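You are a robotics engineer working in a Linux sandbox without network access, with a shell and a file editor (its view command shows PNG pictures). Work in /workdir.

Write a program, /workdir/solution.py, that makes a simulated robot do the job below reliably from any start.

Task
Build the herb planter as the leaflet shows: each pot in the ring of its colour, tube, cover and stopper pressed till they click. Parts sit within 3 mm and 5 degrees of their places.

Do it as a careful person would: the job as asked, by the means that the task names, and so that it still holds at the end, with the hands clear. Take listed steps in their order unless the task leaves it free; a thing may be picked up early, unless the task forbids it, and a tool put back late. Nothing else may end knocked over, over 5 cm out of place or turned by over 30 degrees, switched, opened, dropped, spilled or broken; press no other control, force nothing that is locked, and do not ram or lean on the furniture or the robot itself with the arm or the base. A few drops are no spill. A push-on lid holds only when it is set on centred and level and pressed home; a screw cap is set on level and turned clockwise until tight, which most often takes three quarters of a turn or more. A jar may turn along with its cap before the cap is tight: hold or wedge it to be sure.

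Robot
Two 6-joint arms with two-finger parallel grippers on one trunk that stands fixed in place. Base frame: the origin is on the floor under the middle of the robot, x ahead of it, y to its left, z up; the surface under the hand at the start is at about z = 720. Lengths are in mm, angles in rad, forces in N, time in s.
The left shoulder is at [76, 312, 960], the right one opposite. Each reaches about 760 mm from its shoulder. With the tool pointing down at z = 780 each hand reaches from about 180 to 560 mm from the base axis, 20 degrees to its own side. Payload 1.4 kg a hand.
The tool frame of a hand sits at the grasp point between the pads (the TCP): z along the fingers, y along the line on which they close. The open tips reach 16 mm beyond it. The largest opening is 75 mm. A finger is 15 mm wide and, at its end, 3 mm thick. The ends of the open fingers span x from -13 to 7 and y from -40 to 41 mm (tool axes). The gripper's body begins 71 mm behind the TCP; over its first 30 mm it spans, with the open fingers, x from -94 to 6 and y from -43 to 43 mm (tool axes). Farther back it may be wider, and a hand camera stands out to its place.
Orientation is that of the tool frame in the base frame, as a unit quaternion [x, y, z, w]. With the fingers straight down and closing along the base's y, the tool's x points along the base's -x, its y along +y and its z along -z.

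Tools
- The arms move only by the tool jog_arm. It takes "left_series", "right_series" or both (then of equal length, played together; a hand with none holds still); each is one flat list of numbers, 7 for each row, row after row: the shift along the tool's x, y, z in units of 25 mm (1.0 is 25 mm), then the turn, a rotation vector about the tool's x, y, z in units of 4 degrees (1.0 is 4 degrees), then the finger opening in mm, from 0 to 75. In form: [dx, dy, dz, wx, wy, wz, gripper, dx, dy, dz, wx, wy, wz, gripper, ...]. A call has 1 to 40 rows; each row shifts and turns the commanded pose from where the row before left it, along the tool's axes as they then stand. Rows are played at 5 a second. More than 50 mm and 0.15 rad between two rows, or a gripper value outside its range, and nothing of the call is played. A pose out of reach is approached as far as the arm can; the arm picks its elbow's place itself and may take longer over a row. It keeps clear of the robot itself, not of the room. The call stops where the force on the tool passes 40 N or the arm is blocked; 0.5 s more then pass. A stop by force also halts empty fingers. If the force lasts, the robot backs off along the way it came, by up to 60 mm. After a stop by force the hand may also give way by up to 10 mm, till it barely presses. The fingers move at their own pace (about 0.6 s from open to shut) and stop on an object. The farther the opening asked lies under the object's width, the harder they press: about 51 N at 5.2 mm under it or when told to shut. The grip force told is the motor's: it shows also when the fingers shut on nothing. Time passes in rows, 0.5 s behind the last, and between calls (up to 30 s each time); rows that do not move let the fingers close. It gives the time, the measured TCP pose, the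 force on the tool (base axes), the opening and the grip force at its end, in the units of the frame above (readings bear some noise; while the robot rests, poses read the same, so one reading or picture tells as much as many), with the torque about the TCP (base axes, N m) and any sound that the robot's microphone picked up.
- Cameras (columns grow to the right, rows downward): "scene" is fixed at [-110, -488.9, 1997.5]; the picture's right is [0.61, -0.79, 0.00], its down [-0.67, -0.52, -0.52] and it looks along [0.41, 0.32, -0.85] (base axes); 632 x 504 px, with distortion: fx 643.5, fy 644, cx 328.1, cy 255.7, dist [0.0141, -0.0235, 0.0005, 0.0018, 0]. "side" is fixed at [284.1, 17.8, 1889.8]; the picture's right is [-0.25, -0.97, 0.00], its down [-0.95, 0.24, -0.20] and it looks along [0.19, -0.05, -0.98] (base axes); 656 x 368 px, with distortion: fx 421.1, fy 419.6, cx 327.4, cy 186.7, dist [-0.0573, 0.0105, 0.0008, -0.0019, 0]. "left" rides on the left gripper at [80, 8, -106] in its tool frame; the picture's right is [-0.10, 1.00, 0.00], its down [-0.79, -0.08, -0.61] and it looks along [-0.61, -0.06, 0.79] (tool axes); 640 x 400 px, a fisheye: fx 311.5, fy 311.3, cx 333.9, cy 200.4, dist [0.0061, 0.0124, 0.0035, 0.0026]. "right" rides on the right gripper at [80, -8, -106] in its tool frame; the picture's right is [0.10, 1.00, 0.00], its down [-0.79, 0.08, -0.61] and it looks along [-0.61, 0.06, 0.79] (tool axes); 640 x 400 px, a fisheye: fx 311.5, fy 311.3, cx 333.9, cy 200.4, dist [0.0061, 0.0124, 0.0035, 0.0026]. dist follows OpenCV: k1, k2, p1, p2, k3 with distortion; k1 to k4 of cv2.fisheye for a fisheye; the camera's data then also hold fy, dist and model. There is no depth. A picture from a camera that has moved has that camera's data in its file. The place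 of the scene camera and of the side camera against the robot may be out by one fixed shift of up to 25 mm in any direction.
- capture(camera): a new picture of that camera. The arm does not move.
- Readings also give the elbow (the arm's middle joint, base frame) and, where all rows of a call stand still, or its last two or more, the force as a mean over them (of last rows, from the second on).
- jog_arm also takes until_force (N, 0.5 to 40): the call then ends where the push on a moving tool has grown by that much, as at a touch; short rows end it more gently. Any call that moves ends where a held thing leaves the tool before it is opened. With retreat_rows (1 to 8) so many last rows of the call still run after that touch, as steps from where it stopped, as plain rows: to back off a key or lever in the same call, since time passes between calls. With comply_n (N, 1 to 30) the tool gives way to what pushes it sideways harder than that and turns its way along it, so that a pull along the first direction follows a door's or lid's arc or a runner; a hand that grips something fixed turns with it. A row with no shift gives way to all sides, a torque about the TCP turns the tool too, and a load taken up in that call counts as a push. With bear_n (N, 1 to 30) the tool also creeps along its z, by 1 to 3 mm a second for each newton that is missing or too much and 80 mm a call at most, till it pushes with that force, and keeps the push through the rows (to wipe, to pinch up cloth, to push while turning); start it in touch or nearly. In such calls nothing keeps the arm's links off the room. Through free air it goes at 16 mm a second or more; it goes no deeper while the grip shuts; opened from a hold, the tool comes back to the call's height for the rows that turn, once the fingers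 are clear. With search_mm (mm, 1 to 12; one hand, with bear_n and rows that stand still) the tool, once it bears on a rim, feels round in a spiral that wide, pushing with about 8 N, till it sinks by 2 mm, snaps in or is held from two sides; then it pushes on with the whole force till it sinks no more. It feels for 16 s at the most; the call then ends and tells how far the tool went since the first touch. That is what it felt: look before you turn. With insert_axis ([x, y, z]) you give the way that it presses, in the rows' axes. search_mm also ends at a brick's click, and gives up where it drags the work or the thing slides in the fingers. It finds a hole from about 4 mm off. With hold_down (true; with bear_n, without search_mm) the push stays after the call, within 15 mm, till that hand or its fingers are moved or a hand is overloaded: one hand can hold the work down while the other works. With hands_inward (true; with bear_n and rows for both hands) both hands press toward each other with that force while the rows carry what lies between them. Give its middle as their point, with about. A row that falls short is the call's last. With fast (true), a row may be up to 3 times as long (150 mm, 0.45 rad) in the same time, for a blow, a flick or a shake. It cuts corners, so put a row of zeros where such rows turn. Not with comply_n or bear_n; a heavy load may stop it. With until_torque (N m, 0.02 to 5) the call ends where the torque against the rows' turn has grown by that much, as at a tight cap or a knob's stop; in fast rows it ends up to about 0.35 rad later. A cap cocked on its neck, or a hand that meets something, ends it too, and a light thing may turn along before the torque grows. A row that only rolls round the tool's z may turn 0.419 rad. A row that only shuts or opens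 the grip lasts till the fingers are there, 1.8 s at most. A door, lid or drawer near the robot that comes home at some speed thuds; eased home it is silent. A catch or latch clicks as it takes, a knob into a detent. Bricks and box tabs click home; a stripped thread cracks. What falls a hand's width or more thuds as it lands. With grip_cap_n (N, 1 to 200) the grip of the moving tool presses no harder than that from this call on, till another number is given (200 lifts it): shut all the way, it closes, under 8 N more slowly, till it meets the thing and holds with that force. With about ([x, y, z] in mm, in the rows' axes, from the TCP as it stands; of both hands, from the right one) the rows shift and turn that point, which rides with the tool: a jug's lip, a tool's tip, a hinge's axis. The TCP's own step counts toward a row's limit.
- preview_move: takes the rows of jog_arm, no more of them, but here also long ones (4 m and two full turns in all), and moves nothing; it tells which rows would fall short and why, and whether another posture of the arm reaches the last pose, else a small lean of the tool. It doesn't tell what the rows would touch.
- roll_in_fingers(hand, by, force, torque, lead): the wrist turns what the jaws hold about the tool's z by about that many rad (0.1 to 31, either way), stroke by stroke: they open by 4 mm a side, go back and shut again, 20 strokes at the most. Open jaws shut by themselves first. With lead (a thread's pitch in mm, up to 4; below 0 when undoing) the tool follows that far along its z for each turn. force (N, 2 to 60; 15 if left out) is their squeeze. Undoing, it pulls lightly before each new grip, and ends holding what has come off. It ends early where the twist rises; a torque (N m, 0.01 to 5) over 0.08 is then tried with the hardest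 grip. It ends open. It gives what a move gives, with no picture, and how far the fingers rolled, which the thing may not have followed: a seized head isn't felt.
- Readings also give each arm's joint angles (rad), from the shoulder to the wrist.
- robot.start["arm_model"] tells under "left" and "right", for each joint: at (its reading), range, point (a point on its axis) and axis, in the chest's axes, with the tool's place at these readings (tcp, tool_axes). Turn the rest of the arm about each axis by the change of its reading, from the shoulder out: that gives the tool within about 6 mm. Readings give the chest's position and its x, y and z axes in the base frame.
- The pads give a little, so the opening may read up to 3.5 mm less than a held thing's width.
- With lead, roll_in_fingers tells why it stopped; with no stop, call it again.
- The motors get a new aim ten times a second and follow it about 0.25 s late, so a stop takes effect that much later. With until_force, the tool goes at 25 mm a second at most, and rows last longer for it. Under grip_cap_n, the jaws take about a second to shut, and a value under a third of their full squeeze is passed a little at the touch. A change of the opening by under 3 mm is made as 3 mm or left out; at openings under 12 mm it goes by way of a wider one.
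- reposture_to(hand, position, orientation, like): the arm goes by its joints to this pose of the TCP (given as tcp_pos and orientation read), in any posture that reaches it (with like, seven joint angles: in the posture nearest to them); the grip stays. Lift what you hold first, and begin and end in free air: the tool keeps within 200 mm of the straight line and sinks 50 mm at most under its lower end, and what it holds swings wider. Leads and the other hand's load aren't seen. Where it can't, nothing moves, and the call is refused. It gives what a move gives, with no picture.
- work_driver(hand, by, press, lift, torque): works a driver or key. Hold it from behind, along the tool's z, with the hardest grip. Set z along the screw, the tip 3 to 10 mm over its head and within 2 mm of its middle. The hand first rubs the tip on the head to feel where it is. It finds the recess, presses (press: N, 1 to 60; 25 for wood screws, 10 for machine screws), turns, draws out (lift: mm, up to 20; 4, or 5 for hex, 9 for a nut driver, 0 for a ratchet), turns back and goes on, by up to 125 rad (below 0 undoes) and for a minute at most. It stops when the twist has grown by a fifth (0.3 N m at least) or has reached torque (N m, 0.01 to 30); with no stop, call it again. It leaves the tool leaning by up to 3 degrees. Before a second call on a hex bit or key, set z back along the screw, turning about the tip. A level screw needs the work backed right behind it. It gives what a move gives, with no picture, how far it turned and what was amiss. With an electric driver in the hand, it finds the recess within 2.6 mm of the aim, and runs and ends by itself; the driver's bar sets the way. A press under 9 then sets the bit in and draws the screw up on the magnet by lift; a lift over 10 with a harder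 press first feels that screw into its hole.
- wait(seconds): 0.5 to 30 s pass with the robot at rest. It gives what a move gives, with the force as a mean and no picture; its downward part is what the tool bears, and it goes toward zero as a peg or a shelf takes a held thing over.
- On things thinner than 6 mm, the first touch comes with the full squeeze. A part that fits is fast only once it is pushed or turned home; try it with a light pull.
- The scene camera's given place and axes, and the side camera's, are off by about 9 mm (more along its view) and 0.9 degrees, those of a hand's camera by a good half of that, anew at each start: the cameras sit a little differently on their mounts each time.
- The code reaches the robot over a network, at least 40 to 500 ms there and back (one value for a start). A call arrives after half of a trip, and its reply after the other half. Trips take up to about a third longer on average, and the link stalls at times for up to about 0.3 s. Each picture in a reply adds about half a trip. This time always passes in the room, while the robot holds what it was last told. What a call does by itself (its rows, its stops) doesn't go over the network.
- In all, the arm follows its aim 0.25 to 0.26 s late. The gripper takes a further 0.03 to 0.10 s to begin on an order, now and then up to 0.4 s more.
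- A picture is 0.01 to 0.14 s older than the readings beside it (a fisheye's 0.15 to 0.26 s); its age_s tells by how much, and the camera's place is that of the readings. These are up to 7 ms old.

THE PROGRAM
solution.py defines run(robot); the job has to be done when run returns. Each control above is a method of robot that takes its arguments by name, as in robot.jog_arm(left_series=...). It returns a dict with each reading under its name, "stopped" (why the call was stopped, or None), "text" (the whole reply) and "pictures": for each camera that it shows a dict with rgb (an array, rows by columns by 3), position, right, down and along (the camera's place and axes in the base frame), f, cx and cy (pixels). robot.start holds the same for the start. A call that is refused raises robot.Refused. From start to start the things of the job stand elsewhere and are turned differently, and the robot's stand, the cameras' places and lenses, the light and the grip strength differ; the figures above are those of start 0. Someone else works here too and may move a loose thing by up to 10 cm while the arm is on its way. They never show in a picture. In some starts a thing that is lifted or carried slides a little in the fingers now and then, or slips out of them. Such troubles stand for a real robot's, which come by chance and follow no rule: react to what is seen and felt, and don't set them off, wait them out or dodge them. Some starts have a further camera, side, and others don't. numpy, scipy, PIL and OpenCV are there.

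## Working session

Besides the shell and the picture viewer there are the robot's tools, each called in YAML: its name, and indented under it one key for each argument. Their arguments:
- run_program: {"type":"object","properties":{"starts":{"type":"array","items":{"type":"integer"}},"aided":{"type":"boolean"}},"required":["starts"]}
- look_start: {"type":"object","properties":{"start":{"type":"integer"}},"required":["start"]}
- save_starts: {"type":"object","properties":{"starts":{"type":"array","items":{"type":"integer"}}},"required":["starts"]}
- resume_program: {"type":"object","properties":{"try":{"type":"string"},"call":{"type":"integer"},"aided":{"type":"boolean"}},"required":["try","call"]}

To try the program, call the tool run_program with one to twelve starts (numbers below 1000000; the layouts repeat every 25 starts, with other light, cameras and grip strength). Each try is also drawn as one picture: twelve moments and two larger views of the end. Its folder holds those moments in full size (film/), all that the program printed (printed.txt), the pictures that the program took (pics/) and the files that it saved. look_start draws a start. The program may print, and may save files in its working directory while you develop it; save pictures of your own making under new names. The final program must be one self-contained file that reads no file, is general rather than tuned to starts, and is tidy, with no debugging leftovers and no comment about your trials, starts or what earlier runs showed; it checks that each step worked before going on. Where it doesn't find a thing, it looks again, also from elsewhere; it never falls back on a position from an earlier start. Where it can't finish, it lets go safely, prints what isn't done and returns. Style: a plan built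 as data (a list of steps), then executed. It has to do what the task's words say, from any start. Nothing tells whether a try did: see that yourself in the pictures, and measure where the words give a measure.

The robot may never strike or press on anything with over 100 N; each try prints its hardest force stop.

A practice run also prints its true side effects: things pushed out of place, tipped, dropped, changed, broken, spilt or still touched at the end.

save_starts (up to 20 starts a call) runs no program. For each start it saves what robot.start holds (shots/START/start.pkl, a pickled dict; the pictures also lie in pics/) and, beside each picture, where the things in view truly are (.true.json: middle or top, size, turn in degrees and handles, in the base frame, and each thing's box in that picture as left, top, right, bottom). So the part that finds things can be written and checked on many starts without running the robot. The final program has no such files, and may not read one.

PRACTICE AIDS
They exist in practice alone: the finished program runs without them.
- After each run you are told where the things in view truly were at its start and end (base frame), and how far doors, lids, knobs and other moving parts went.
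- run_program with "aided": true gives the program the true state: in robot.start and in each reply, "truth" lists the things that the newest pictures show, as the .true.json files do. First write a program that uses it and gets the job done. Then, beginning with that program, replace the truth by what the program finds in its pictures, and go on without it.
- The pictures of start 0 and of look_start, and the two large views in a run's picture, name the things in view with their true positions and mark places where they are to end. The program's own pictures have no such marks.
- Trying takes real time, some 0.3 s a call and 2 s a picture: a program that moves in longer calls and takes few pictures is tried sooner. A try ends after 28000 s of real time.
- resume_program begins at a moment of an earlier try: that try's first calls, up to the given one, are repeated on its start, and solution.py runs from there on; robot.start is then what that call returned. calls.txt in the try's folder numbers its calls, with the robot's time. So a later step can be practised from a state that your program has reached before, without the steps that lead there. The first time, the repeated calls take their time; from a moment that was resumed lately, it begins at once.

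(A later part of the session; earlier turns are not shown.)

```bash
cd /workdir && cat src/p3_vision.py src/p4_scene.py
```

```text
# ----------------------------------------------------------------------------------------------- pictures

Fit = namedtuple("Fit", "pose information gradient quality seen")


class Picture:
    """A fisheye picture of a hand camera, with its colours balanced on the gripper's grey."""

    def __init__(self, data, arm):
        self.arm, self.joints, self.opening = arm, arm.joints, arm.opening
        self.focal = np.array([data["f"], data.get("fy", data["f"])])
        self.middle = np.array([data["cx"], data["cy"]])
        self.dist = np.array(data["dist"], float)
        rgb = data["rgb"].astype(np.float32)
        self.height, self.width = rgb.shape[:2]
        grey = np.median(rgb[-28:-2, self.width // 2 - 90:self.width // 2 + 110].reshape(-1, 3), 0) + 1
        self.rgb = cv2.GaussianBlur(rgb * (grey.mean() / grey * [0.95, 1.0, 1.08]).astype(np.float32), (0, 0), 0.6)
        self.grey = float(grey.mean())
        self.smooth = cv2.GaussianBlur(self.rgb, (0, 0), 1.0)
        self.log = np.log(self.smooth + 20)
        self.maps = {}

    def stretch(self, angle):
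        return 1 + np.polyval(np.r_[self.dist[3::-1], 0], angle**2)

    def project(self, points):
        r = norm(points[..., :2]) + 1e-9
        angle = np.arctan2(r, points[..., 2])
        return points[..., :2] * (angle * self.stretch(angle) / r)[..., None] * self.focal + self.middle

    def rays(self, pixels):
        m = (pixels - self.middle) / self.focal
        angle = r = norm(m) + 1e-9
        for _ in range(5):
            angle = r / self.stretch(angle)
        return np.concatenate([m * (np.sin(angle) / r)[..., None], np.cos(angle)[..., None]], -1)

    def inside(self, pixels, border=5):
        within = np.all((pixels > border) & (pixels < [self.width - border, self.height - border]), -1)
        return within & (norm((pixels - self.middle) / self.focal) < 1.08)

    def likeness(self, rgb, colour, table=COLOUR_TABLE):
        """From 0 to 1, how well RGB values suit a row of a colour table."""
        hue, half, sat_low, sat_high, dark, bright = np.moveaxis(table[colour], -1, 0)
        log = np.log(rgb + 8)
        a, b = log[..., 0] - log[..., 1], log[..., 2] - log[..., 1]
        saturation, light = np.hypot(a, b), np.log(rgb.mean(-1) / self.grey + 1e-3)
        off = np.abs((np.degrees(np.arctan2(b, a)) - hue + 180) % 360 - 180)
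        return (ramp(half - off, -5, 5) * ramp(saturation - sat_low, -0.04, 0.04) * ramp(sat_high - saturation, -0.05, 0.05)
                * ramp(light - np.log(dark), -0.2, 0.2) * ramp(np.log(bright) - light, -0.2, 0.2))

    def colour_map(self, colour):
        if colour not in self.maps:
            self.maps[colour] = self.likeness(self.smooth, colour)
        return self.maps[colour]

    def trace(self, T, edges):
        """Pixels and outward normals of the edges of a shape at the pose T in the camera's frame."""
        points = edges[:, POINT]
        pixels, ahead, beside = self.project(apply(T, [points, points + 0.3 * edges[:, TANGENT],
                                                       points + 0.3 * edges[:, OUT]]))
        normals = unit(ahead - pixels)[:, ::-1] * [1, -1]
        return pixels, normals * np.sign(np.sum((beside - pixels) * normals, 1))[:, None]

    def match(self, outlines, normals, colours, gap, hidden=None):
        """How well each outline (pixels) separates the shape's colours from their surroundings."""
        limit = [self.width - 1, self.height - 1]
        inner, outer = (np.clip(outlines + (s * gap * normals + 0.5), 0, limit).astype(int).T for s in (-1, 1))
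        like = np.zeros(inner.shape[1:], np.float32)
        for colour in np.unique(colours):
            rows = colours == colour
            like[rows] = self.colour_map(int(colour))[inner[1][rows], inner[0][rows]]
        contrast = norm(self.log[inner[1], inner[0]] - self.log[outer[1], outer[0]])
        unseen = ~self.inside(outlines).T
        if hidden is not None:
            unseen |= hidden[outer[1], outer[0]] | hidden[inner[1], inner[0]]
        return np.where(unseen, 0.25, like * contrast / (contrast + 0.15)).mean(0)

    def find_edges(self, pixels, normals, colours, reach):
        """Distance along each normal to the best edge, its contrast and the colour likeness inside it."""
        t = np.arange(-reach - 3, reach + 3.01, 0.5)
        profile = 0
        for aside in (-1, 0, 1):
            at = ((pixels + aside * normals[:, ::-1] * [1, -1])[:, None] + t[:, None] * normals[:, None]).astype(np.float32)
            profile = profile + cv2.remap(self.rgb, at, None, cv2.INTER_LINEAR, borderMode=cv2.BORDER_REPLICATE) / 3
        like, shaded = (self.likeness(profile, colours.astype(int)[:, None], table) for table in (COLOUR_TABLE, SHADED_TABLE))
        slope = norm(profile[:, 7:-3] - profile[:, 3:-7])
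        contrast = slope / (profile[:, 5:-5].mean(-1) + 20)
        beyond, like, t = like[:, 10:], np.maximum(like, 0.45 * shaded), t[5:-5]
        within = np.maximum(like[:, :-10], like[:, 2:-8])
        score = contrast / (contrast + 0.4) * (0.1 + within) * (1.4 - beyond) * np.exp(-0.5 * (t / reach) ** 2)
        peak = (slope[:, 1:-1] >= slope[:, :-2]) & (slope[:, 1:-1] > slope[:, 2:])
        i, k = np.arange(len(pixels)), np.argmax(score[:, 1:-1] * peak, 1) + 1
        a, b, c = slope[i, k - 1], slope[i, k], slope[i, k + 1]
        fine = np.clip(0.5 * (a - c) / np.minimum(a - 2 * b + c, -1e-6), -1, 1)
        return t[k] + 0.5 * fine, contrast[i, k] * peak[i, k - 1], within[i, k]

    @staticmethod
    def screened(points, screens):
        """Which points lie behind one of the screens, each a (shape, pose, margin)."""
        hidden = np.zeros(len(points), bool)
        for shape, where, margin in screens:
            back = inv(where)
            local = apply(back, points)
            near = norm(np.cross(unit(local - back[:3, 3]), shape.centre - back[:3, 3])) < shape.radius + 2 * margin
            if near.any():
                hidden[near] |= shape.first_hit(back[:3, 3], local[near], margin) < 1
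        return hidden

    def hidden_map(self, screens):
        v, u = np.mgrid[2:self.height + 2:4, 2:self.width + 2:4]
        hidden = self.screened(150 * self.rays(np.stack([u.ravel(), v.ravel()], 1)), screens)
        return np.kron(hidden.reshape(u.shape), np.ones((4, 4), bool))

    def visible_edges(self, shape, T, screens):
        """The outline of a shape as far as it shows, and which fraction of it that is."""
        edges = shape.unhidden_outline(inv(T)[:3, 3])
        points = apply(T, edges[:, POINT])
        seen = self.inside(self.project(points)) & ~self.screened(points, screens)
        return edges[seen], seen.sum() / max(1, len(seen))

    def slide(self, shape, T, screens, window):
        """Move a pose across the line of sight to where its outline matches best."""
        edges, _ = self.visible_edges(shape, T, screens)
        if len(edges) < 8:
            return T
        step = max(2.0, window / 10)
        offsets = step * np.array(list(itertools.product(np.arange(-(window // step), window // step + 1), repeat=2)))
        edges = edges[::1 + len(edges) // 120]
        pixels, normals = self.trace(T, edges)
        score = self.match(pixels + offsets[:, None], normals, edges[:, COLOUR], 1 + 0.75 * step)
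        offset = offsets[np.argmax(score - 0.05 * (norm(offsets) / window) ** 2)]
        centre = apply(T, edges[:, POINT].mean(0))
        return pose(self.rays(self.project(centre) + offset) * norm(centre) - centre) @ T

    def fit(self, shape, expected, covariance, screens, start=None, reaches=(6, 5, 4, 3, 2, 2)):
        """Pose of a shape in the camera's frame from its edges; None if too little of it shows."""
        T = expected if start is None else start
        prior = np.zeros((7, 7))
        prior[:6, :6], prior[6, 6] = np.linalg.inv(covariance), 1 / 0.3**2
        for reach in reaches:
            edges, seen = self.visible_edges(shape, T, screens)
            if len(edges) < 12:
                return None
            pixels, normals = self.trace(T, edges)
            gap, contrast, like = self.find_edges(pixels, normals, edges[:, COLOUR], reach)
            nudged = self.project(apply(T, edges[:, POINT] + 0.1 * np.eye(3)[:, None]))
            slope = np.sum((nudged - pixels) * normals, -1).T / 0.1
            J = np.column_stack([slope, np.cross(edges[:, POINT], slope), np.ones(len(edges))])
            trust = ramp(contrast, 0.03, 0.2) * (0.1 + 0.9 * like) * min(1, 50 / len(edges)) / 0.45**2
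            error, step = np.r_[untwist(inv(expected) @ T), 0], np.zeros(7)
            for scale in (reach, 0.5 * reach, 0.35 * reach):
                weight = trust / (1 + ((gap - J @ step) / scale) ** 2) ** 2
                A, b = J.T * weight @ J, J.T * weight @ gap
                step = np.linalg.solve(A + prior, b - prior @ error)
            T = T @ twist(step[:6])
        good = (np.abs(gap - J @ step) < np.maximum(1, 0.55 * norm(slope))) * ramp(contrast, 0.03, 0.08) * ramp(like, 0.1, 0.5)
        bias = A[:6, 6] / (A[6, 6] + prior[6, 6])
        information = A[:6, :6] - np.outer(bias, A[:6, 6])
        return Fit(T, information, b[:6] - bias * b[6] - information @ step[:6], good.mean(), seen)


# ---------------------------------------------------------------------------------- what is known of the scene

OFFSET_SD, PLAY_SD = 1.4 * DEG, 0.2 * DEG
TRACKED, FOUND, SURE = 0.55, 0.65, 0.8
AREA = (190, 760), (-720, 620)


class Body:
    """A thing whose pose is estimated in its parent's frame (no parent: the base frame; no pose: not found yet).

    It is first looked for in its area.  The slack (mm) is how far its shape may differ from the model.  The floor is
    the height that it stands on, if that is known; the top is the height at which it bears other things, if it does.
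    """

    def __init__(self, name, shape, area=AREA, slack=0.2, fixed=False, floor=None, top=None):
        self.name, self.shape, self.area, self.slack = name, shape, area, slack
        self.fixed, self.floor, self.top = fixed, floor, top
        self.parent = self.local = self.states = None
        self.round, self.misses = isinstance(shape, Lathe), 0

    @property
    def placed(self):
        return self.local is not None and (not isinstance(self.parent, Body) or self.parent.placed)

    def doubt(self, mm, degrees):
        """Covariance of its pose from standard deviations along and about its parent's axes."""
        return spread(mm, degrees, pose(self.shape.centre, self.local[:3, :3].T))

    def freedom(self, mm):
        """Covariance of a shift that it can have made: on the table it stays level, in a hand it may swivel."""
        if self.parent is None:
            return self.doubt((mm, mm, 0.05 * mm), (0.03 * mm, 0.03 * mm, min(1.2, 80 / self.shape.radius) * mm))
        if isinstance(self.parent, Arm):
            return self.doubt((0.6 * mm, 0.1 * mm, 0.6 * mm), (0.3 * mm, 1.2 * mm, 0.3 * mm))
        return self.doubt(0.3 * mm, 0.4 * mm)


class Arm:
    """An arm whose true joint angles are the readings plus a fixed offset plus a play that varies as it moves."""

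    def __init__(self, name):
        self.name, self.side = name, SIDE[name]
        self.camera = Body(name + " camera", None)
        self.error = np.zeros(12)
        self.states = self.joints = self.command = self.opening = self.grip = None

    @property
    def correction(self):
        return self.error[:6] + self.error[6:]

    @property
    def tool(self):
        return forward(self.side, self.joints + self.correction)

    def reading_for(self, T):
        return inverse(self.side, T) - self.correction

    def nominal_mount(self):
        s = self.side
        U, _, V = np.linalg.svd([[-0.098 * s, -0.7866, -0.610], [0.9951, -0.0785 * s, -0.059 * s], [0, -0.613, 0.790]])
        return pose((79.5, 7.65 * s, -106.3), U @ V)


class Scene:
    """One Kalman filter for the arms' errors, the cameras' mounts and the poses of all things."""

    def __init__(self, arms, bodies):
        self.arms, self.bodies = arms, {body.name: body for body in bodies}
        self.posed = bodies + [arm.camera for arm in arms]
        size = 0
        for item in arms + self.posed:
            item.states = slice(size, size + (12 if item in arms else 6))
            size = item.states.stop
        self.P = np.zeros((size, size))
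        for arm in arms:
            self.P[arm.states, arm.states] = np.diag(np.repeat([OFFSET_SD, PLAY_SD], 6) ** 2)
            self.put(arm.camera, arm, arm.nominal_mount(), spread(5, 0.35))

    def __getitem__(self, name):
        return self.bodies[name]

    def known(self):
        return [body for body in self.bodies.values() if body.placed]

    def frame(self, item):
        """Pose of an arm's tool or of a body, and the base-frame twist that each state's error gives it."""
        if item is None or isinstance(item, Arm):
            J = np.zeros((6, len(self.P)))
            if item is not None:
                J[:, item.states] = np.tile(joint_twists(item.side, item.joints + item.correction), 2)
            return (np.eye(4) if item is None else item.tool), J
        T, J = self.frame(item.parent)
        T = T @ item.local
        J[:, item.states] = adjoint(T)
        return T, J

    def where(self, item):
        if item is None or isinstance(item, Arm):
            return np.eye(4) if item is None else item.tool
        return self.where(item.parent) @ item.local

    def relative(self, viewer, item):
        (A, JA), (B, JB) = self.frame(viewer), self.frame(item)
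        return inv(A) @ B, adjoint(inv(B)) @ (JB - JA)

    def put(self, body, parent, local, covariance):
        body.parent, body.local = parent, local
        self.P[body.states, :] = self.P[:, body.states] = 0
        self.P[body.states, body.states] = covariance

    def lay(self, body, where, mm):
        """Note that a body was left on the table at about this pose."""
        self.put(body, None, where, 0)
        self.loosen(body, body.doubt(0.7, 0.3 if body.floor else 2) + body.freedom(mm))

    def attach(self, body, parent, mm, degrees):
        """Keep a body where it is but let it ride on another parent, with some fresh doubt about its pose."""
        body.local, H = self.relative(parent, body)
        body.parent, rows = parent, H @ self.P
        self.P[body.states, :], self.P[:, body.states] = rows, rows.T
        self.P[body.states, body.states] = rows @ H.T
        self.loosen(body, body.doubt(mm, degrees))

    def loosen(self, body, covariance):
        self.P[body.states, body.states] += covariance

    def save(self):
        return self.P.copy(), [(arm.error.copy(), arm.joints) for arm in self.arms], [(b.parent, b.local) for b in self.posed]

    def recall(self, saved):
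        self.P = saved[0].copy()
        for arm, (error, joints) in zip(self.arms, saved[1]):
            arm.error, arm.joints = error.copy(), joints
        for body, (parent, local) in zip(self.posed, saved[2]):
            body.parent, body.local = parent, local

    def follow(self, arm, joints):
        """Take a new joint reading; what was learnt of the play fades as the arm moves."""
        keep = 1.0 if arm.joints is None else np.exp(-np.abs(joints - arm.joints).max() / 0.15)
        play = slice(arm.states.start + 6, arm.states.stop)
        arm.joints = joints
        arm.error[6:] *= keep
        self.P[play, :] *= keep
        self.P[:, play] *= keep
        self.P[play, play] += np.eye(6) * (1 - keep**2) * PLAY_SD**2

    def strain(self, arm):
        """Note that an arm has met or left a load, which changes its play."""
        play = slice(arm.states.start + 6, arm.states.stop)
        self.P[play, play] += np.eye(6) * (0.6 * PLAY_SD) ** 2

    def update(self, H, information, gradient):
        gain = self.P @ H.T @ np.linalg.inv(np.eye(6) + information @ H @ self.P @ H.T)
        change = gain @ gradient
        self.P -= gain @ information @ H @ self.P
        self.P = (self.P + self.P.T) / 2
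        for arm in self.arms:
            arm.error += change[arm.states]
        for body in self.posed:
            if body.local is not None:
                body.local = body.local @ twist(change[body.states])

    def expect(self, body, local, point, mm, degrees):
        """Tell the filter a body's pose in its parent's frame, give or take so much along and about the parent's axes."""
        local = spun_like(local, body.local) if body.round else local
        information = np.linalg.inv(spread(mm, degrees, inv(body.local) @ pose(point)))
        H = np.zeros((6, len(self.P)))
        H[:, body.states] = np.eye(6)
        self.update(H, information, information @ untwist(inv(body.local) @ local))

    def gripper_screens(self, arm, opening, back):
        T = back @ arm.tool
        return [(PALM, T, 2.0)] + [(shape, T @ shift(y=side * opening / 2), 1.2) for side, shape in FINGERS.items()]

    def screens(self, picture, body):
        """All that may hide a body in a picture."""
        back = inv(self.where(picture.arm.camera))
        screens = self.gripper_screens(picture.arm, picture.opening, back)
        for arm in self.arms:
            if arm is not picture.arm:
                screens += self.gripper_screens(arm, arm.opening, back) + [(CAMERA_MOUNT, back @ arm.tool, 0.0)]
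        return screens + [(other.shape, back @ self.where(other), 1.0) for other in self.known()
                          if other is not body and "board" not in other.name]

    def absorb(self, picture, item, shape, fit):
        """Let a fit correct the estimate.  A good fit that is far off means that the thing has shifted."""
        expected, H = self.relative(picture.arm.camera, item)
        gradient = fit.information @ untwist(inv(expected) @ fit.pose) + fit.gradient
        slack = getattr(item, "slack", 0.15) * (1 + 6 * max(0, 0.9 - fit.quality))
        sight = np.r_[shape.centre - inv(fit.pose)[:3, 3], 0, 0, 0] * 0.5 * slack / shape.radius
        misfit = spread(slack, slack / shape.radius / DEG, pose(shape.centre)) + np.outer(sight, sight)
        soften = np.linalg.inv(np.eye(6) + fit.information @ misfit)
        information, gradient = soften @ fit.information, soften @ gradient
        movable = isinstance(item, Body) and not item.fixed and fit.quality > FOUND
        for mm in (0, 2, 5, 12) if movable else (0,):
            extra = item.freedom(mm) if mm else np.zeros((6, 6))
            S = H @ self.P @ H.T + extra
            pull = np.linalg.solve(np.eye(6) + information @ S, gradient)
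            trace("chi", item.name, mm, round(pull @ S @ pull), round(fit.quality, 2))
            if pull @ S @ pull < (14 if movable and mm < 12 else 30):
                if mm:
                    self.loosen(item, extra)
                self.update(H, information, gradient)
                return True
        return False

    def calibrate(self, picture):
        """Find the camera's mount from the open fingers."""
        shape = open_fingers_shape(picture.opening)
        expected, H = self.relative(picture.arm.camera, picture.arm)
        fits = []
        for depth in (0.93, 1.0, 1.07):
            start = picture.slide(shape, pose(expected[:3, 3] * depth, expected[:3, :3]), [], 36)
            fits.append(picture.fit(shape, expected, H @ self.P @ H.T + spread(3, 0.1), [], start))
        best = max(fits, key=lambda fit: fit.quality if fit else 0)
        return best is not None and best.quality > FOUND and self.absorb(picture, picture.arm, shape, best)

    def track(self, picture, body):
        """Refine a body's pose where it is expected.  Gives the fit's quality: 0 if it isn't there, None if unseen."""
        self.follow(picture.arm, picture.joints)
        shape, screens = body.shape, self.screens(picture, body)
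        expected, H = self.relative(picture.arm.camera, body)
        distance = norm(apply(expected, shape.centre))
        edges, seen = picture.visible_edges(shape, expected, screens)
        if len(edges) < 14 or seen < (0.12 if body.parent else 0.25) or distance > 330 + 2 * shape.radius:
            return None
        centred = adjoint(pose(-shape.centre))
        fits = []
        for mm in (1,) if body.fixed else (1, 5):
            S = H @ self.P @ H.T + spread(0.5, 0.3, pose(shape.centre)) + body.freedom(mm)
            window = np.sqrt(np.linalg.eigvalsh((centred @ S @ centred.T)[:3, :3])[-1]) * 2.5 * picture.focal[0] / distance
            fit = picture.fit(shape, expected, S, screens, picture.slide(shape, expected, screens, min(45, window + 3)))
            fits += [fit] if fit else []
            if fit and fit.quality > SURE:
                break
        best = max(fits, key=lambda fit: fit.quality - 0.03 * (fit is not fits[0]), default=None)
        if best and best.quality > TRACKED and self.absorb(picture, body, shape, best):
            return best.quality
        return 0 if seen > 0.45 else None

    def ground(self, points):
        """Height of what is under each point, and how sure that is."""
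        height, doubt = np.full(len(points), TABLE), np.full(len(points), 0.7)
        for body in self.known():
            if body.top:
                local = apply(inv(self.where(body)), points)
                outside = (np.abs(local[:, :2]) - body.shape.corners[:, :2].max(0)).max(1)
                height[outside < 0] = body.top
                doubt[np.abs(outside) < 35] = 4.0
        return height, doubt

    def guesses(self, picture, body, area):
        """Resting poses of a body that suit a picture, as (score, pose), the best first."""
        shape, (colour, key, radius) = body.shape, body.shape.key
        camera = self.where(picture.arm.camera)
        back = inv(camera)
        hidden = picture.hidden_map(self.gripper_screens(picture.arm, picture.opening, back))
        total = cv2.integral(picture.colour_map(COLOUR_INDEX[colour]) * ~hidden)
        step = float(np.clip(shape.radius / 15, 2.5, 8))
        grid = box(np.arange(*area[0], step), np.arange(*area[1], step), (TABLE,))
        grid = grid[norm(grid - camera[:3, 3]) < 480 + shape.radius]
        grid[:, 2] = body.floor or self.ground(grid)[0]
        found = []
        for rest, yaws in shape.rests:
            rest = pose(-apply(rest, key) * [1, 1, 0]) @ rest
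            spots = apply(back, grid + apply(rest, key))
            pixels, half = picture.project(spots), np.maximum(2, radius * picture.focal[0] / norm(spots))
            (u0, v0), (u1, v1) = (np.clip(pixels + s * half[:, None], 0, [picture.width, picture.height]).astype(int).T
                                  for s in (-1, 1))
            share = (total[v1, u1] - total[v0, u1] - total[v1, u0] + total[v0, u0]) / (2 * half) ** 2
            likely = picture.inside(pixels) & (share > 0.08)
            tiles = np.floor(grid[:, :2] / (16 * step)) @ [1, 1000]
            for tile in np.unique(tiles[likely]):
                chosen = np.flatnonzero(likely & (tiles == tile))
                places = grid[chosen[share[chosen] > 0.6 * share[chosen].max()]]
                middle = places.mean(0)
                for yaw in yaws:
                    placed = turn(Z, yaw) @ rest
                    T = back @ pose(middle) @ placed
                    edges = shape.outline(inv(T)[:3, 3])
                    edges = edges[::1 + len(edges) // 56]
                    points = apply(T, edges[:, POINT]) + ((places - middle) @ camera[:3, :3])[:, None]
                    gap = 1.5 + 0.6 * step * picture.focal[0] / norm(apply(T, shape.centre))
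                    score = picture.match(picture.project(points), picture.trace(T, edges)[1], edges[:, COLOUR], gap, hidden)
                    found.append((score.max(), pose(places[score.argmax()]) @ placed))
        distinct = []
        for score, T in sorted(found, key=lambda guess: -guess[0])[:80]:
            probe = apply(T, shape.corners[[0, -1]])
            if score > 0.3 and all(norm(probe - apply(U, shape.corners[[0, -1]])).max() > 5 * step for _, U in distinct):
                distinct.append((score, T))
        return distinct[:5]

    def resting_doubt(self, body, T):
        """Covariance of the pose of a body that was guessed to rest at T."""
        centre = apply(T, body.shape.centre)
        height, tilt = self.ground(centre[None])[1][0], 1.0 if T[2, 2] > 0.99 else 4.0
        if body.floor:
            height, tilt = 0.7, 0.3
        elif body.name == "deck":
            height, tilt = 3.0, 3.0
        return spread((25, 25, max(height, 0.5 * tilt)), (tilt, tilt, 15), inv(T) @ pose(centre))

    def sightings(self, picture, body, area):
        """Fits of a resting body anywhere in a picture, as (merit, guessed pose, picture, fit)."""
        self.follow(picture.arm, picture.joints)
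        camera, J = self.frame(picture.arm.camera)
        screens = self.screens(picture, body)
        for _, T in self.guesses(picture, body, area):
            H = adjoint(inv(T)) @ J
            fit = picture.fit(body.shape, inv(camera) @ T, H @ self.P @ H.T + self.resting_doubt(body, T), screens,
                              reaches=(8, 7, 6, 5, 4, 3, 2, 2))
            if fit and fit.quality > FOUND and fit.seen > 0.3 and self.has_room(body, camera @ fit.pose):
                yield fit.quality * min(1, 0.6 + 0.5 * fit.seen) - norm(fit.pose[:3, 3]) / 4000, T, picture, fit

    def search(self, pictures, body, area=AREA):
        """Look for a body in some pictures and put it where they agree best; False if it is not found."""
        before = self.save()
        body.parent = body.local = None
        found = sorted((s for picture in pictures for s in self.sightings(picture, body, area)), key=lambda s: -s[0])
        best, tried = (0, before), []
        for _, T, picture, fit in found:
            probe = apply(T, [body.shape.centre, body.shape.centre + 40 * Z, body.shape.corners[0]])[:2 + (body.name == "deck")]
            if len(tried) == 5 or any(norm(probe - other).max() < 16 for other in tried):
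                continue
            tried.append(probe)
            self.recall(before)
            self.follow(picture.arm, picture.joints)
            self.put(body, None, T, self.resting_doubt(body, T))
            if self.absorb(picture, body, body.shape, fit):
                marks = [fit.quality] + [self.track(other, body) for other in pictures if other is not picture]
                score = sum(max(mark, 0.35) - TRACKED for mark in marks if mark is not None)
                trace("candidate", body.name, probe[0].round(), T[:3, 2].round(1), round(float(score), 2), [m and round(float(m), 2) for m in marks])
                best = max(best, (score, self.save()), key=lambda option: option[0])
        self.recall(best[1])
        return best[0] > 0

    def sketch(self, pictures, body):
        """Find a big, coarsely known thing without letting it change any other estimate."""
        before = self.save()
        if self.search(pictures, body, body.area):
            where = body.local
            self.recall(before)
            self.put(body, None, where, 0)

    def has_room(self, body, T):
        """False for a sighting inside another thing, which would be that thing mistaken for this one."""
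        centre = apply(T, body.shape.centre)
        return all(other.shape.distance(apply(inv(self.where(other)), centre)) > 0 for other in self.known()
                   if other is not body and isinstance(other.shape, Lathe))
```

```bash
cd /workdir && cat src/p5_arm.py src/p6_plan.py
```

```text
# ------------------------------------------------------------------------------------------ moving the arms

STIFFNESS = np.array([80.0, 80.0, 80.0, 10.0, 10.0, 10.0]) * 1000
FRICTION_LAG = np.array([0.33, 1.25, 0.85, 0.8, 0.62, 0.6]) * DEG
ALL_JOINTS, SIDEWAYS_JOINTS = np.ones(6, bool), np.array([1, 0, 0, 0, 1, 1], bool)


class Trouble(Exception):
    """A step did not go as planned; it may be tried again."""


class Driver:
    """Commands the arms joint by joint, through the robot's rows of tool steps, and keeps the scene's readings."""

    def __init__(self, robot, scene):
        self.robot, self.scene = robot, scene
        self.reply, self.clicks, self.resting = None, 0, True
        self.leads = {arm: np.array([FRICTION_LAG, -FRICTION_LAG]) for arm in scene.arms}
        self.read(robot.start)
        for arm in scene.arms:
            arm.command, arm.grip = arm.joints, float(np.clip(arm.opening, 0, 75))

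    def read(self, reply):
        self.reply = reply
        self.clicks += any(sound in str(reply.get("heard")) for sound in ("snap", "click"))
        if reply.get("heard") or reply.get("stopped"):
            trace("heard/stopped", reply.get("heard"), reply.get("stopped"))
        self.restore()

    def restore(self):
        for arm in self.scene.arms:
            self.scene.follow(arm, joints_from_reading(arm.side, self.reply[arm.name + "_joint angles"]))
            arm.opening = float(self.reply[arm.name + "_gripper_width"])

    def rest(self):
        """Wait till the arms have come to a stand."""
        for _ in range(0 if self.resting else 3):
            before = np.array([arm.joints for arm in self.scene.arms])
            self.read(self.robot.wait(seconds=0.6))
            if np.abs(before - [arm.joints for arm in self.scene.arms]).max() < 0.3 * DEG:
                break
        self.resting = True

    def look(self, arm):
        self.restore()
        self.rest()
        return Picture(self.robot.capture(camera=arm.name)["pictures"][arm.name], arm)

    def send(self, arm, aims, speed=36.0, **options):
        """Command a sequence of joint angles, each in as few rows as the speed (mm a row) allows."""
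        path, self.resting = [arm.command], False
        for aim in aims:
            aim, start = np.clip(aim, JOINT_LOW + 0.02, JOINT_HIGH - 0.02), path[-1]
            for count in itertools.count(1):
                points = [start + (aim - start) * i / count for i in range(count + 1)]
                poses = [forward(arm.side, q) for q in points]
                steps = np.array([untwist(inv(a) @ b) for a, b in zip(poses, poses[1:])])
                if max(norm(steps[:, :3]).max() / speed, norm(steps[:, 3:]).max() / min(0.14, speed / 200)) <= 1:
                    break
            path += points[1:]
        for first in range(0, len(path) - 1, 40):
            poses = [forward(arm.side, q) for q in path[first:first + 41]]
            rows = [np.r_[untwist(inv(a) @ b) / np.repeat([25, 4 * DEG], 3), arm.grip] for a, b in zip(poses, poses[1:])]
            self.read(self.robot.jog_arm(**{arm.name + "_series": np.ravel(rows).tolist()}, **options))
            arm.command = path[min(first + 40, len(path) - 1)]
            if self.reply["stopped"] or "out of reach" in self.reply["text"]:
                self.resume(arm)
                return False
        return True

    def must_send(self, arm, aims, speed=36.0):
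        if not self.send(arm, aims, speed):
            raise Trouble(f"the {arm.name} arm was stopped on its way")

    def resume(self, arm):
        """After a call that ended early, command the arm to stay where it is."""
        reply, name = self.reply, arm.name
        try:
            self.read(self.robot.reposture_to(hand=name, position=list(reply[name + "_tcp_pos"]),
                                              orientation=list(reply[name + "_orientation"]),
                                              like=[float(a) for a in reading_from_joints(arm.side, arm.joints)]))
        except self.robot.Refused:
            pass
        arm.command = joints_from_reading(arm.side, reply[name + "_joint angles"])

    def lead(self, arm, motion):
        """The angles by which commands must lie ahead of joints that move in the given directions."""
        forth, back = self.leads[arm]
        return (forth + back) / 2 + (forth - back) / 2 * np.clip(motion / (0.15 * DEG), -1, 1)

    def travel(self, arm, aims, speed=36.0, pause=0):
        """Pass through joint readings, leading each joint by the angle that its friction holds it back."""
        commands = [aim + self.lead(arm, aim - last) for last, aim in zip([arm.joints, *aims], aims)]
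        self.must_send(arm, commands + commands[-1:] * pause, speed)

    def straight(self, arm, start, end, speed=12.0):
        """Move the tool along a line."""
        step = untwist(inv(start) @ end)
        count = int(max(norm(step[:3]) / speed, norm(step[3:]) * 200 / speed)) + 1
        aims = arm.reading_for(np.array([start @ twist(step * (i + 1) / count) for i in range(count)]))
        aims = aims[joint_margin(aims) > 0]
        if len(aims):
            self.travel(arm, list(aims), speed + 15, pause=1)

    def settle(self, arm, target, way, points, tolerance, tries=4, joints=ALL_JOINTS):
        """Bring points of the tool to their places by short run-ups from one side, learning each joint's lead."""
        goal = arm.reading_for(target)
        run_up = goal - arm.reading_for(pose(-8 * way) @ target)
        if np.isnan(run_up).any():
            raise Trouble(f"the {arm.name} arm cannot reach")
        sign = np.where(run_up >= -0.05 * DEG, 1, -1)
        run_up = sign * np.clip(np.abs(run_up), 0.7 * DEG, 3 * DEG)
        moving, side = ALL_JOINTS, ((sign < 0) * 1, np.arange(6))
        for _ in range(tries):
            back, lead = goal - run_up + self.lead(arm, -sign), self.lead(arm, sign)
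            aims = [back, back, goal - run_up / 2 + lead, goal + lead, goal + lead]
            self.must_send(arm, [np.where(moving, aim, arm.command) for aim in aims])
            self.rest()
            error = goal - arm.joints
            lead = lead + 0.55 * np.clip(error, -DEG, DEG) * moving
            self.leads[arm][side] = np.clip(lead, sign * FRICTION_LAG - 1.2 * DEG, sign * FRICTION_LAG + 1.2 * DEG)
            miss = apply(target, points) - apply(forward(arm.side, goal - error * joints + arm.correction), points)
            trace("settle", arm.name, np.degrees(error), miss.ravel()[:3])
            if norm(miss - 0.5 * np.multiply.outer(miss @ way, way)).max() < tolerance and np.abs(error * joints).max() < 0.8 * DEG:
                break
            moving = joints & (np.abs(error) > np.array([0.06, 0.13, 0.15, 0.15, 0.12, 0.2]) * DEG)

    def plunge(self, arm, target, above, below):
        """Come straight down through a pose in one smooth move.  The sideways joints stay as they were lined up."""
        aims = arm.reading_for(np.array([shift(z=z) @ target for z in np.linspace(above, -below, int(above + below) // 6)]))
        if np.isnan(aims).any():
            raise Trouble(f"the {arm.name} arm cannot reach")
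        motion = aims[-1] - aims[0]
        commands = [aims[0] + self.lead(arm, -motion)] * 2 + [aim + self.lead(arm, motion) for aim in [*aims, aims[-1]]]
        self.must_send(arm, [np.where(SIDEWAYS_JOINTS, arm.command, command) for command in commands])
        self.rest()

    def push(self, arm, target, force=(0, 0, 0), point=(0, 0, 0)):
        """Command a pose plus the joint deflections that give a force (base axes) at a point of the tool."""
        wrench = np.r_[force, np.cross(apply(arm.tool, point), force)]
        aim = arm.reading_for(target) + joint_twists(arm.side, arm.joints).T @ wrench / STIFFNESS
        if np.isnan(aim).any():
            raise Trouble(f"the {arm.name} arm cannot reach")
        self.travel(arm, [aim], speed=8, pause=1)
        self.rest()

    def relax(self, arm):
        """Let the arm stay where it is without pushing or pulling."""
        self.send(arm, [arm.joints + self.lead(arm, 0)], speed=12)

    def set_grip(self, arm, opening, force=200.0):
        arm.grip = float(np.clip(opening, 0, 75))
        self.send(arm, [arm.command] * (7 if force < 200 else 4), grip_cap_n=force)


# ------------------------------------------------------------------------------------- choosing grasps and paths

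PAD = np.array([-1.5, 0.0, 10.5])
SPINS = np.array([turn(Z, a) for a in np.arange(0, 360, 15) * DEG])
FINGER_POINTS = {side: shape.surface(7) for side, shape in FINGERS.items()}
HAND_POINTS = np.vstack([PALM.surface(19), CAMERA_MOUNT.surface(19)])
PLATFORM = Shape([box((-200, 140), (-420, 420), (860, 960))])
RAISE = np.array([0, -1, 0, 1, 0, 0])
HOME = ((270, 330, 960), 0, 0)
MEETINGS = np.array([pose(point) @ attitude for attitude in
                     [tool_pose((0, 0, 0), heading * DEG, lean * DEG) @ spin
                      for heading in range(-120, 121, 30) for lean in (15, 35, 55, 75) for spin in SPINS[::2]]
                     for point in box((350, 420, 490), (-110, -20, 70, 160), (850, 910, 970))])

# tool: its pose in the part's frame; width: of the part there; opening: with which the fingers come;
# cost: how much less it is liked than the best.
Grasp = namedtuple("Grasp", "tool width opening cost")
# A grasp as an arm can use it, with the tool's pose in the base frame.
Choice = namedtuple("Choice", "rating arm grasp tool")


def grasp_at(point, heading, lean, width, cost=0.0):
    return Grasp(tool_pose(point, heading * DEG, lean * DEG) @ pose(-PAD), width, min(75.0, width + 18), cost)


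def end_grasps(height, width):
    """From above a round part, as it goes into its seat."""
    return [grasp_at((0, 0, height), 0, lean, width, abs(lean - 3) / 50) for lean in (-10, 0, 8, 16, 24, 32, 40, 48, 56)]


def side_grasps(*places):
    """Across a round part at each (height, width), as it is taken while it lies."""
    return [grasp_at((0, 0, height), 0, 90 * end + lean, width, abs(lean - 10) / 100 + 0.1 * i)
            for i, (height, width) in enumerate(places) for end in (1, -1) for lean in (-12, 0, 12, 24, 36, 48)]


def wall_grasps(places, width):
    """Astride a wall at each (point, direction of the wall in degrees, cost)."""
    return [grasp_at(point, heading + flip, lean, width, cost + abs(lean) / 120)
            for point, heading, cost in places for flip in (0, 180) for lean in (-12, 0, 12, 24, 36)]


def station(arm, point, heading, lean):
    """A tool pose given for the left arm (angles in degrees), mirrored for the right one."""
    return tool_pose(np.multiply(point, (1, arm.side, 1)), arm.side * heading * DEG, lean * DEG)


def narrowed(grasps, slack, cost=0.0):
    return [grasp._replace(opening=grasp.width + slack, cost=grasp.cost + cost) for grasp in grasps]


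class Planner:
    """Rates tool poses by the room round the gripper and in the joints, and finds clear paths."""

    def __init__(self, scene):
        self.scene = scene

    def carried(self, arm):
        return [body for body in self.scene.known() if body.parent is arm]

    def obstacles(self, arm=None, without=()):
        things = [(PLATFORM, np.eye(4))]
        things += [(body.shape, self.scene.where(body)) for body in self.scene.known()
                   if body not in without and (arm is None or body.parent is not arm)]
        for other in self.scene.arms:
            if arm is not None and other is not arm and other not in without:
                links = link_frames(other.side, other.joints + other.correction)
                things += self.gripper(other.tool, other.opening) + [(FOREARM, links[2]), (WRIST, links[3])]
        return things

    @staticmethod
    def gripper(tool, opening):
        return [(PALM, tool), (CAMERA_MOUNT, tool)] + [(shape, tool @ shift(y=side * opening / 2))
                                                       for side, shape in FINGERS.items()]

    @staticmethod
    def gaps(poses, points, obstacles, floor=True, far=40.0):
        """For each pose, how far the points that ride on it are from the obstacles and the table."""
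        world = np.einsum("nij,kj->nki", poses[:, :3, :3], points) + poses[:, None, :3, 3]
        gap = np.minimum(far, world[..., 2] - TABLE) if floor else np.full(world.shape[:2], far)
        for shape, T in obstacles:
            local = apply(inv(T), world)
            near = np.all((local > shape.corners.min(0) - far) & (local < shape.corners.max(0) + far), -1)
            if near.any():
                gap[near] = np.minimum(gap[near], shape.distance(local[near]))
        return gap.min(1)

    def room(self, tools, opening, obstacles, far=20.0, floor=True):
        """Room round the gripper; the coarsely known body of the hand needs more than the fingers."""
        fingers = np.vstack([points + Y * side * opening / 2 for side, points in FINGER_POINTS.items()])
        return np.minimum(self.gaps(tools, fingers, obstacles, floor, far),
                          self.gaps(tools, HAND_POINTS, obstacles, floor, far + 6) - 6)

    def rate(self, arm, tools, opening, obstacles, ways, needed=1.0):
        """From 0 to 2 for tool poses that can be taken and left by the ways (poses to apply); -inf for the others."""
        stages = [tools] + [way(tools) for way in ways]
        margin = np.min([joint_margin(arm.reading_for(stage)) for stage in stages], 0)
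        good = np.flatnonzero(margin > 0.07)
        rating = np.full(len(tools), -np.inf)
        if len(good):
            room = np.min([self.room(stage[good], opening, obstacles, 8.0) for stage in
                           [tools] + [(tools + stage) / 2 for stage in stages[1:]] + stages[1:]], 0)
            shoulder = inverse(arm.side, tools[good])[:, 2]
            stretched = ramp(-shoulder, 0.5, 1.3)
            rating[good] = np.where(room > needed, ramp(room, 0, 8) + ramp(margin[good], 0, 0.45) - 0.5 * stretched, -np.inf)
        return rating

    def path(self, arm, goal):
        """Joint readings that lead to a goal, round or over the things in the way; None if there is no clear path."""
        obstacles = self.obstacles(arm)
        load = [apply(body.local, body.shape.points) for body in self.carried(arm)]

        def gaps(qs):
            tools = np.array([forward(arm.side, q + arm.correction) for q in qs])
            return tools, np.min([self.room(tools, max(arm.opening, arm.grip), obstacles, 28.0)]
                                 + [self.gaps(tools, points, obstacles, far=28.0) for points in load], 0)

        ends, end_gaps = gaps([arm.joints, goal])

        def shortfall(a, b):
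            tools, gap = gaps(np.linspace(a, b, int(np.abs(b - a).max() / 0.05) + 2))
            wanted = end_gaps + 0.2 * norm(tools[:, None, :3, 3] - ends[:, :3, 3]) - 2
            return max(0, (np.minimum(25, wanted.min(1)) - gap).max())

        def detours(q, tool):
            options = [q] + [np.clip(q + RAISE * angle, JOINT_LOW + 0.1, JOINT_HIGH - 0.1) for angle in (0.12, 0.25, 0.42)]
            options += [arm.reading_for(tool @ shift(z=-mm)) for mm in (70, 150)]
            return [(option, shortfall(q, option)) for option in options if option is q or joint_margin(option) > 0.05]

        if shortfall(arm.joints, goal) == 0:
            return [goal]
        best, home = (np.inf, None), arm.reading_for(station(arm, *HOME))
        pairs = sorted(itertools.product(detours(arm.joints, ends[0]), detours(goal, ends[1])),
                       key=lambda pair: norm(pair[0][0] - arm.joints) + norm(pair[1][0] - goal))
        for via, ((up, first), (down, last)) in itertools.product(([], [home]), pairs):
            if max(first, last) < best[0]:
                stations = [up, *via, down]
                worst = max(first, last, *(shortfall(a, b) for a, b in zip(stations, stations[1:])))
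                if worst < best[0]:
                    best = (worst, stations[up is arm.joints:] + [goal] * (down is not goal))
                if worst == 0:
                    break
        return best[1] if best[0] < 12 else None

    def path_to_view(self, arm, point, distance, used, target, slant=0, keep_clear=()):
        """A path to where the hand camera has a point in the clear part of its picture; None if there is none.

        The view should differ from the used ones and the tool lean by about the slant (degrees).
        """
        sight, mount = np.array([-0.37, 0, 0.93]), arm.camera.local[:3, 3]
        options = list(itertools.product(np.arange(-180, 180, 15), (-15, 0, 12, 25, 40), distance + np.array([0, 45, 90])))
        tools = np.array([tool_pose(point, heading * DEG, lean * DEG) @ pose(-sight * d - mount) for heading, lean, d in options])
        readings = arm.reading_for(tools)
        good = np.flatnonzero(joint_margin(readings) > 0.15)
        if not len(good):
            return None
        _, lean, d = np.array(options)[good].T
        cost = (d - distance) / 90 + np.abs(lean - slant) / 40 + 0.3 * np.abs(readings[good] - arm.joints).max(1)
        for earlier in used:
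            cost += 2 * ramp(-norm(tools[good, :3, 0] - earlier[:3, 0]), -1.1, 0)
        eyes = tools[good, :3, :3] @ mount + tools[good, :3, 3]
        for shape, T in [*self.obstacles(arm, [target]), *keep_clear]:
            if shape.distance(apply(inv(T), point + 8 * Z)) > 0:
                cost += 1.5 * (shape.first_hit(apply(inv(T), point + 8 * Z), apply(inv(T), eyes)) < 1)
        order = good[np.argsort(cost)[:80]]
        room = self.room(tools[order], 75, [*self.obstacles(arm), *keep_clear], 30.0)
        clear = order[(room > 25) & (tools[order, 2, 3] > TABLE + 95)]
        return next(filter(None, (self.path(arm, goal) for goal in readings[clear[:4]])), None)

    def meeting(self, body, giver, held, taker, grasps):
        """Where and how a round part can go from hand to hand: (rating, the giver's tool, the taker's Choice) or None.

        held is the giver's grasp; grasps are those that the taker can go on with.
        """
        pairs = []
        for grasp in grasps:
            tools = SPINS @ grasp.tool
            coming = np.min([self.room(tools @ shift(z=-mm), grasp.opening, self.gripper(held.tool, held.width + 6), floor=False)
                             for mm in (0, 25, 55)], 0)
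            leaving = np.min([self.room(np.linalg.inv(tools) @ held.tool @ shift(z=-mm), held.width + 12,
                                        self.gripper(np.eye(4), grasp.width), floor=False) for mm in (0, 20, 50)], 0)
            eyes = tools[:, :3, :3] @ taker.camera.local[:3, 3] + tools[:, :3, 3]
            hidden = sum(np.isfinite(shape.first_hit(apply(inv(T), body.shape.centre), apply(inv(T), eyes)))
                         for shape, T in self.gripper(held.tool, held.width + 4))
            room = np.minimum(coming, leaving)
            pairs += [(min(r, 10) / 6 - grasp.cost - 0.7 * h, grasp, tool) for r, h, tool in zip(room, hidden, tools) if r > 2.5]
        obstacles = self.obstacles(None, [body])
        offered = MEETINGS[joint_margin(giver.reading_for(MEETINGS)) > 0.2]
        offered = offered[joint_margin(giver.reading_for(offered @ shift(z=-50))) > 0.1]
        options = []
        for worth, grasp, tool in sorted(pairs, key=lambda pair: -pair[0])[:24]:
            taking = offered @ inv(held.tool) @ tool
            margin = np.min([joint_margin(arm.reading_for(T)) for arm, T in
                             ((giver, offered), (taker, taking), (taker, taking @ shift(z=-60)))], 0)
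            wrists = [T[:, :3, 3] - 166 * T[:, :3, 2] - 44 * T[:, :3, 0] for T in (offered, taking)]
            apart = taker.side * (wrists[1][:, 1] - wrists[0][:, 1])
            looking_down = -(taking[:, :3, :3] @ taker.camera.local[:3, 2])[:, 2]
            rating = (worth + ramp(margin, 0.1, 0.5) + 1.5 * ramp(apart, 120, 260) + ramp(looking_down, 0, 0.8)
                      - (offered[:, 2, 3] - TABLE) / 200)
            rating[(margin < 0.12) | (apart < 120)] = -np.inf
            options += [(rating[i], offered[i], Choice(0, taker, grasp, taking[i]))
                        for i in np.argsort(-rating)[:12] if rating[i] > -np.inf]
        for rating, offer, choice in sorted(options, key=lambda option: -option[0])[:150]:
            tools = np.array([offer, offer @ shift(z=-50), choice.tool, choice.tool @ shift(z=-60)])
            load = self.gaps((offer @ inv(held.tool))[None], body.shape.points, obstacles)
            if min(self.room(tools, 75, obstacles, 35.0).min(), load[0]) > 25:
                return rating, offer, choice
        return None
```

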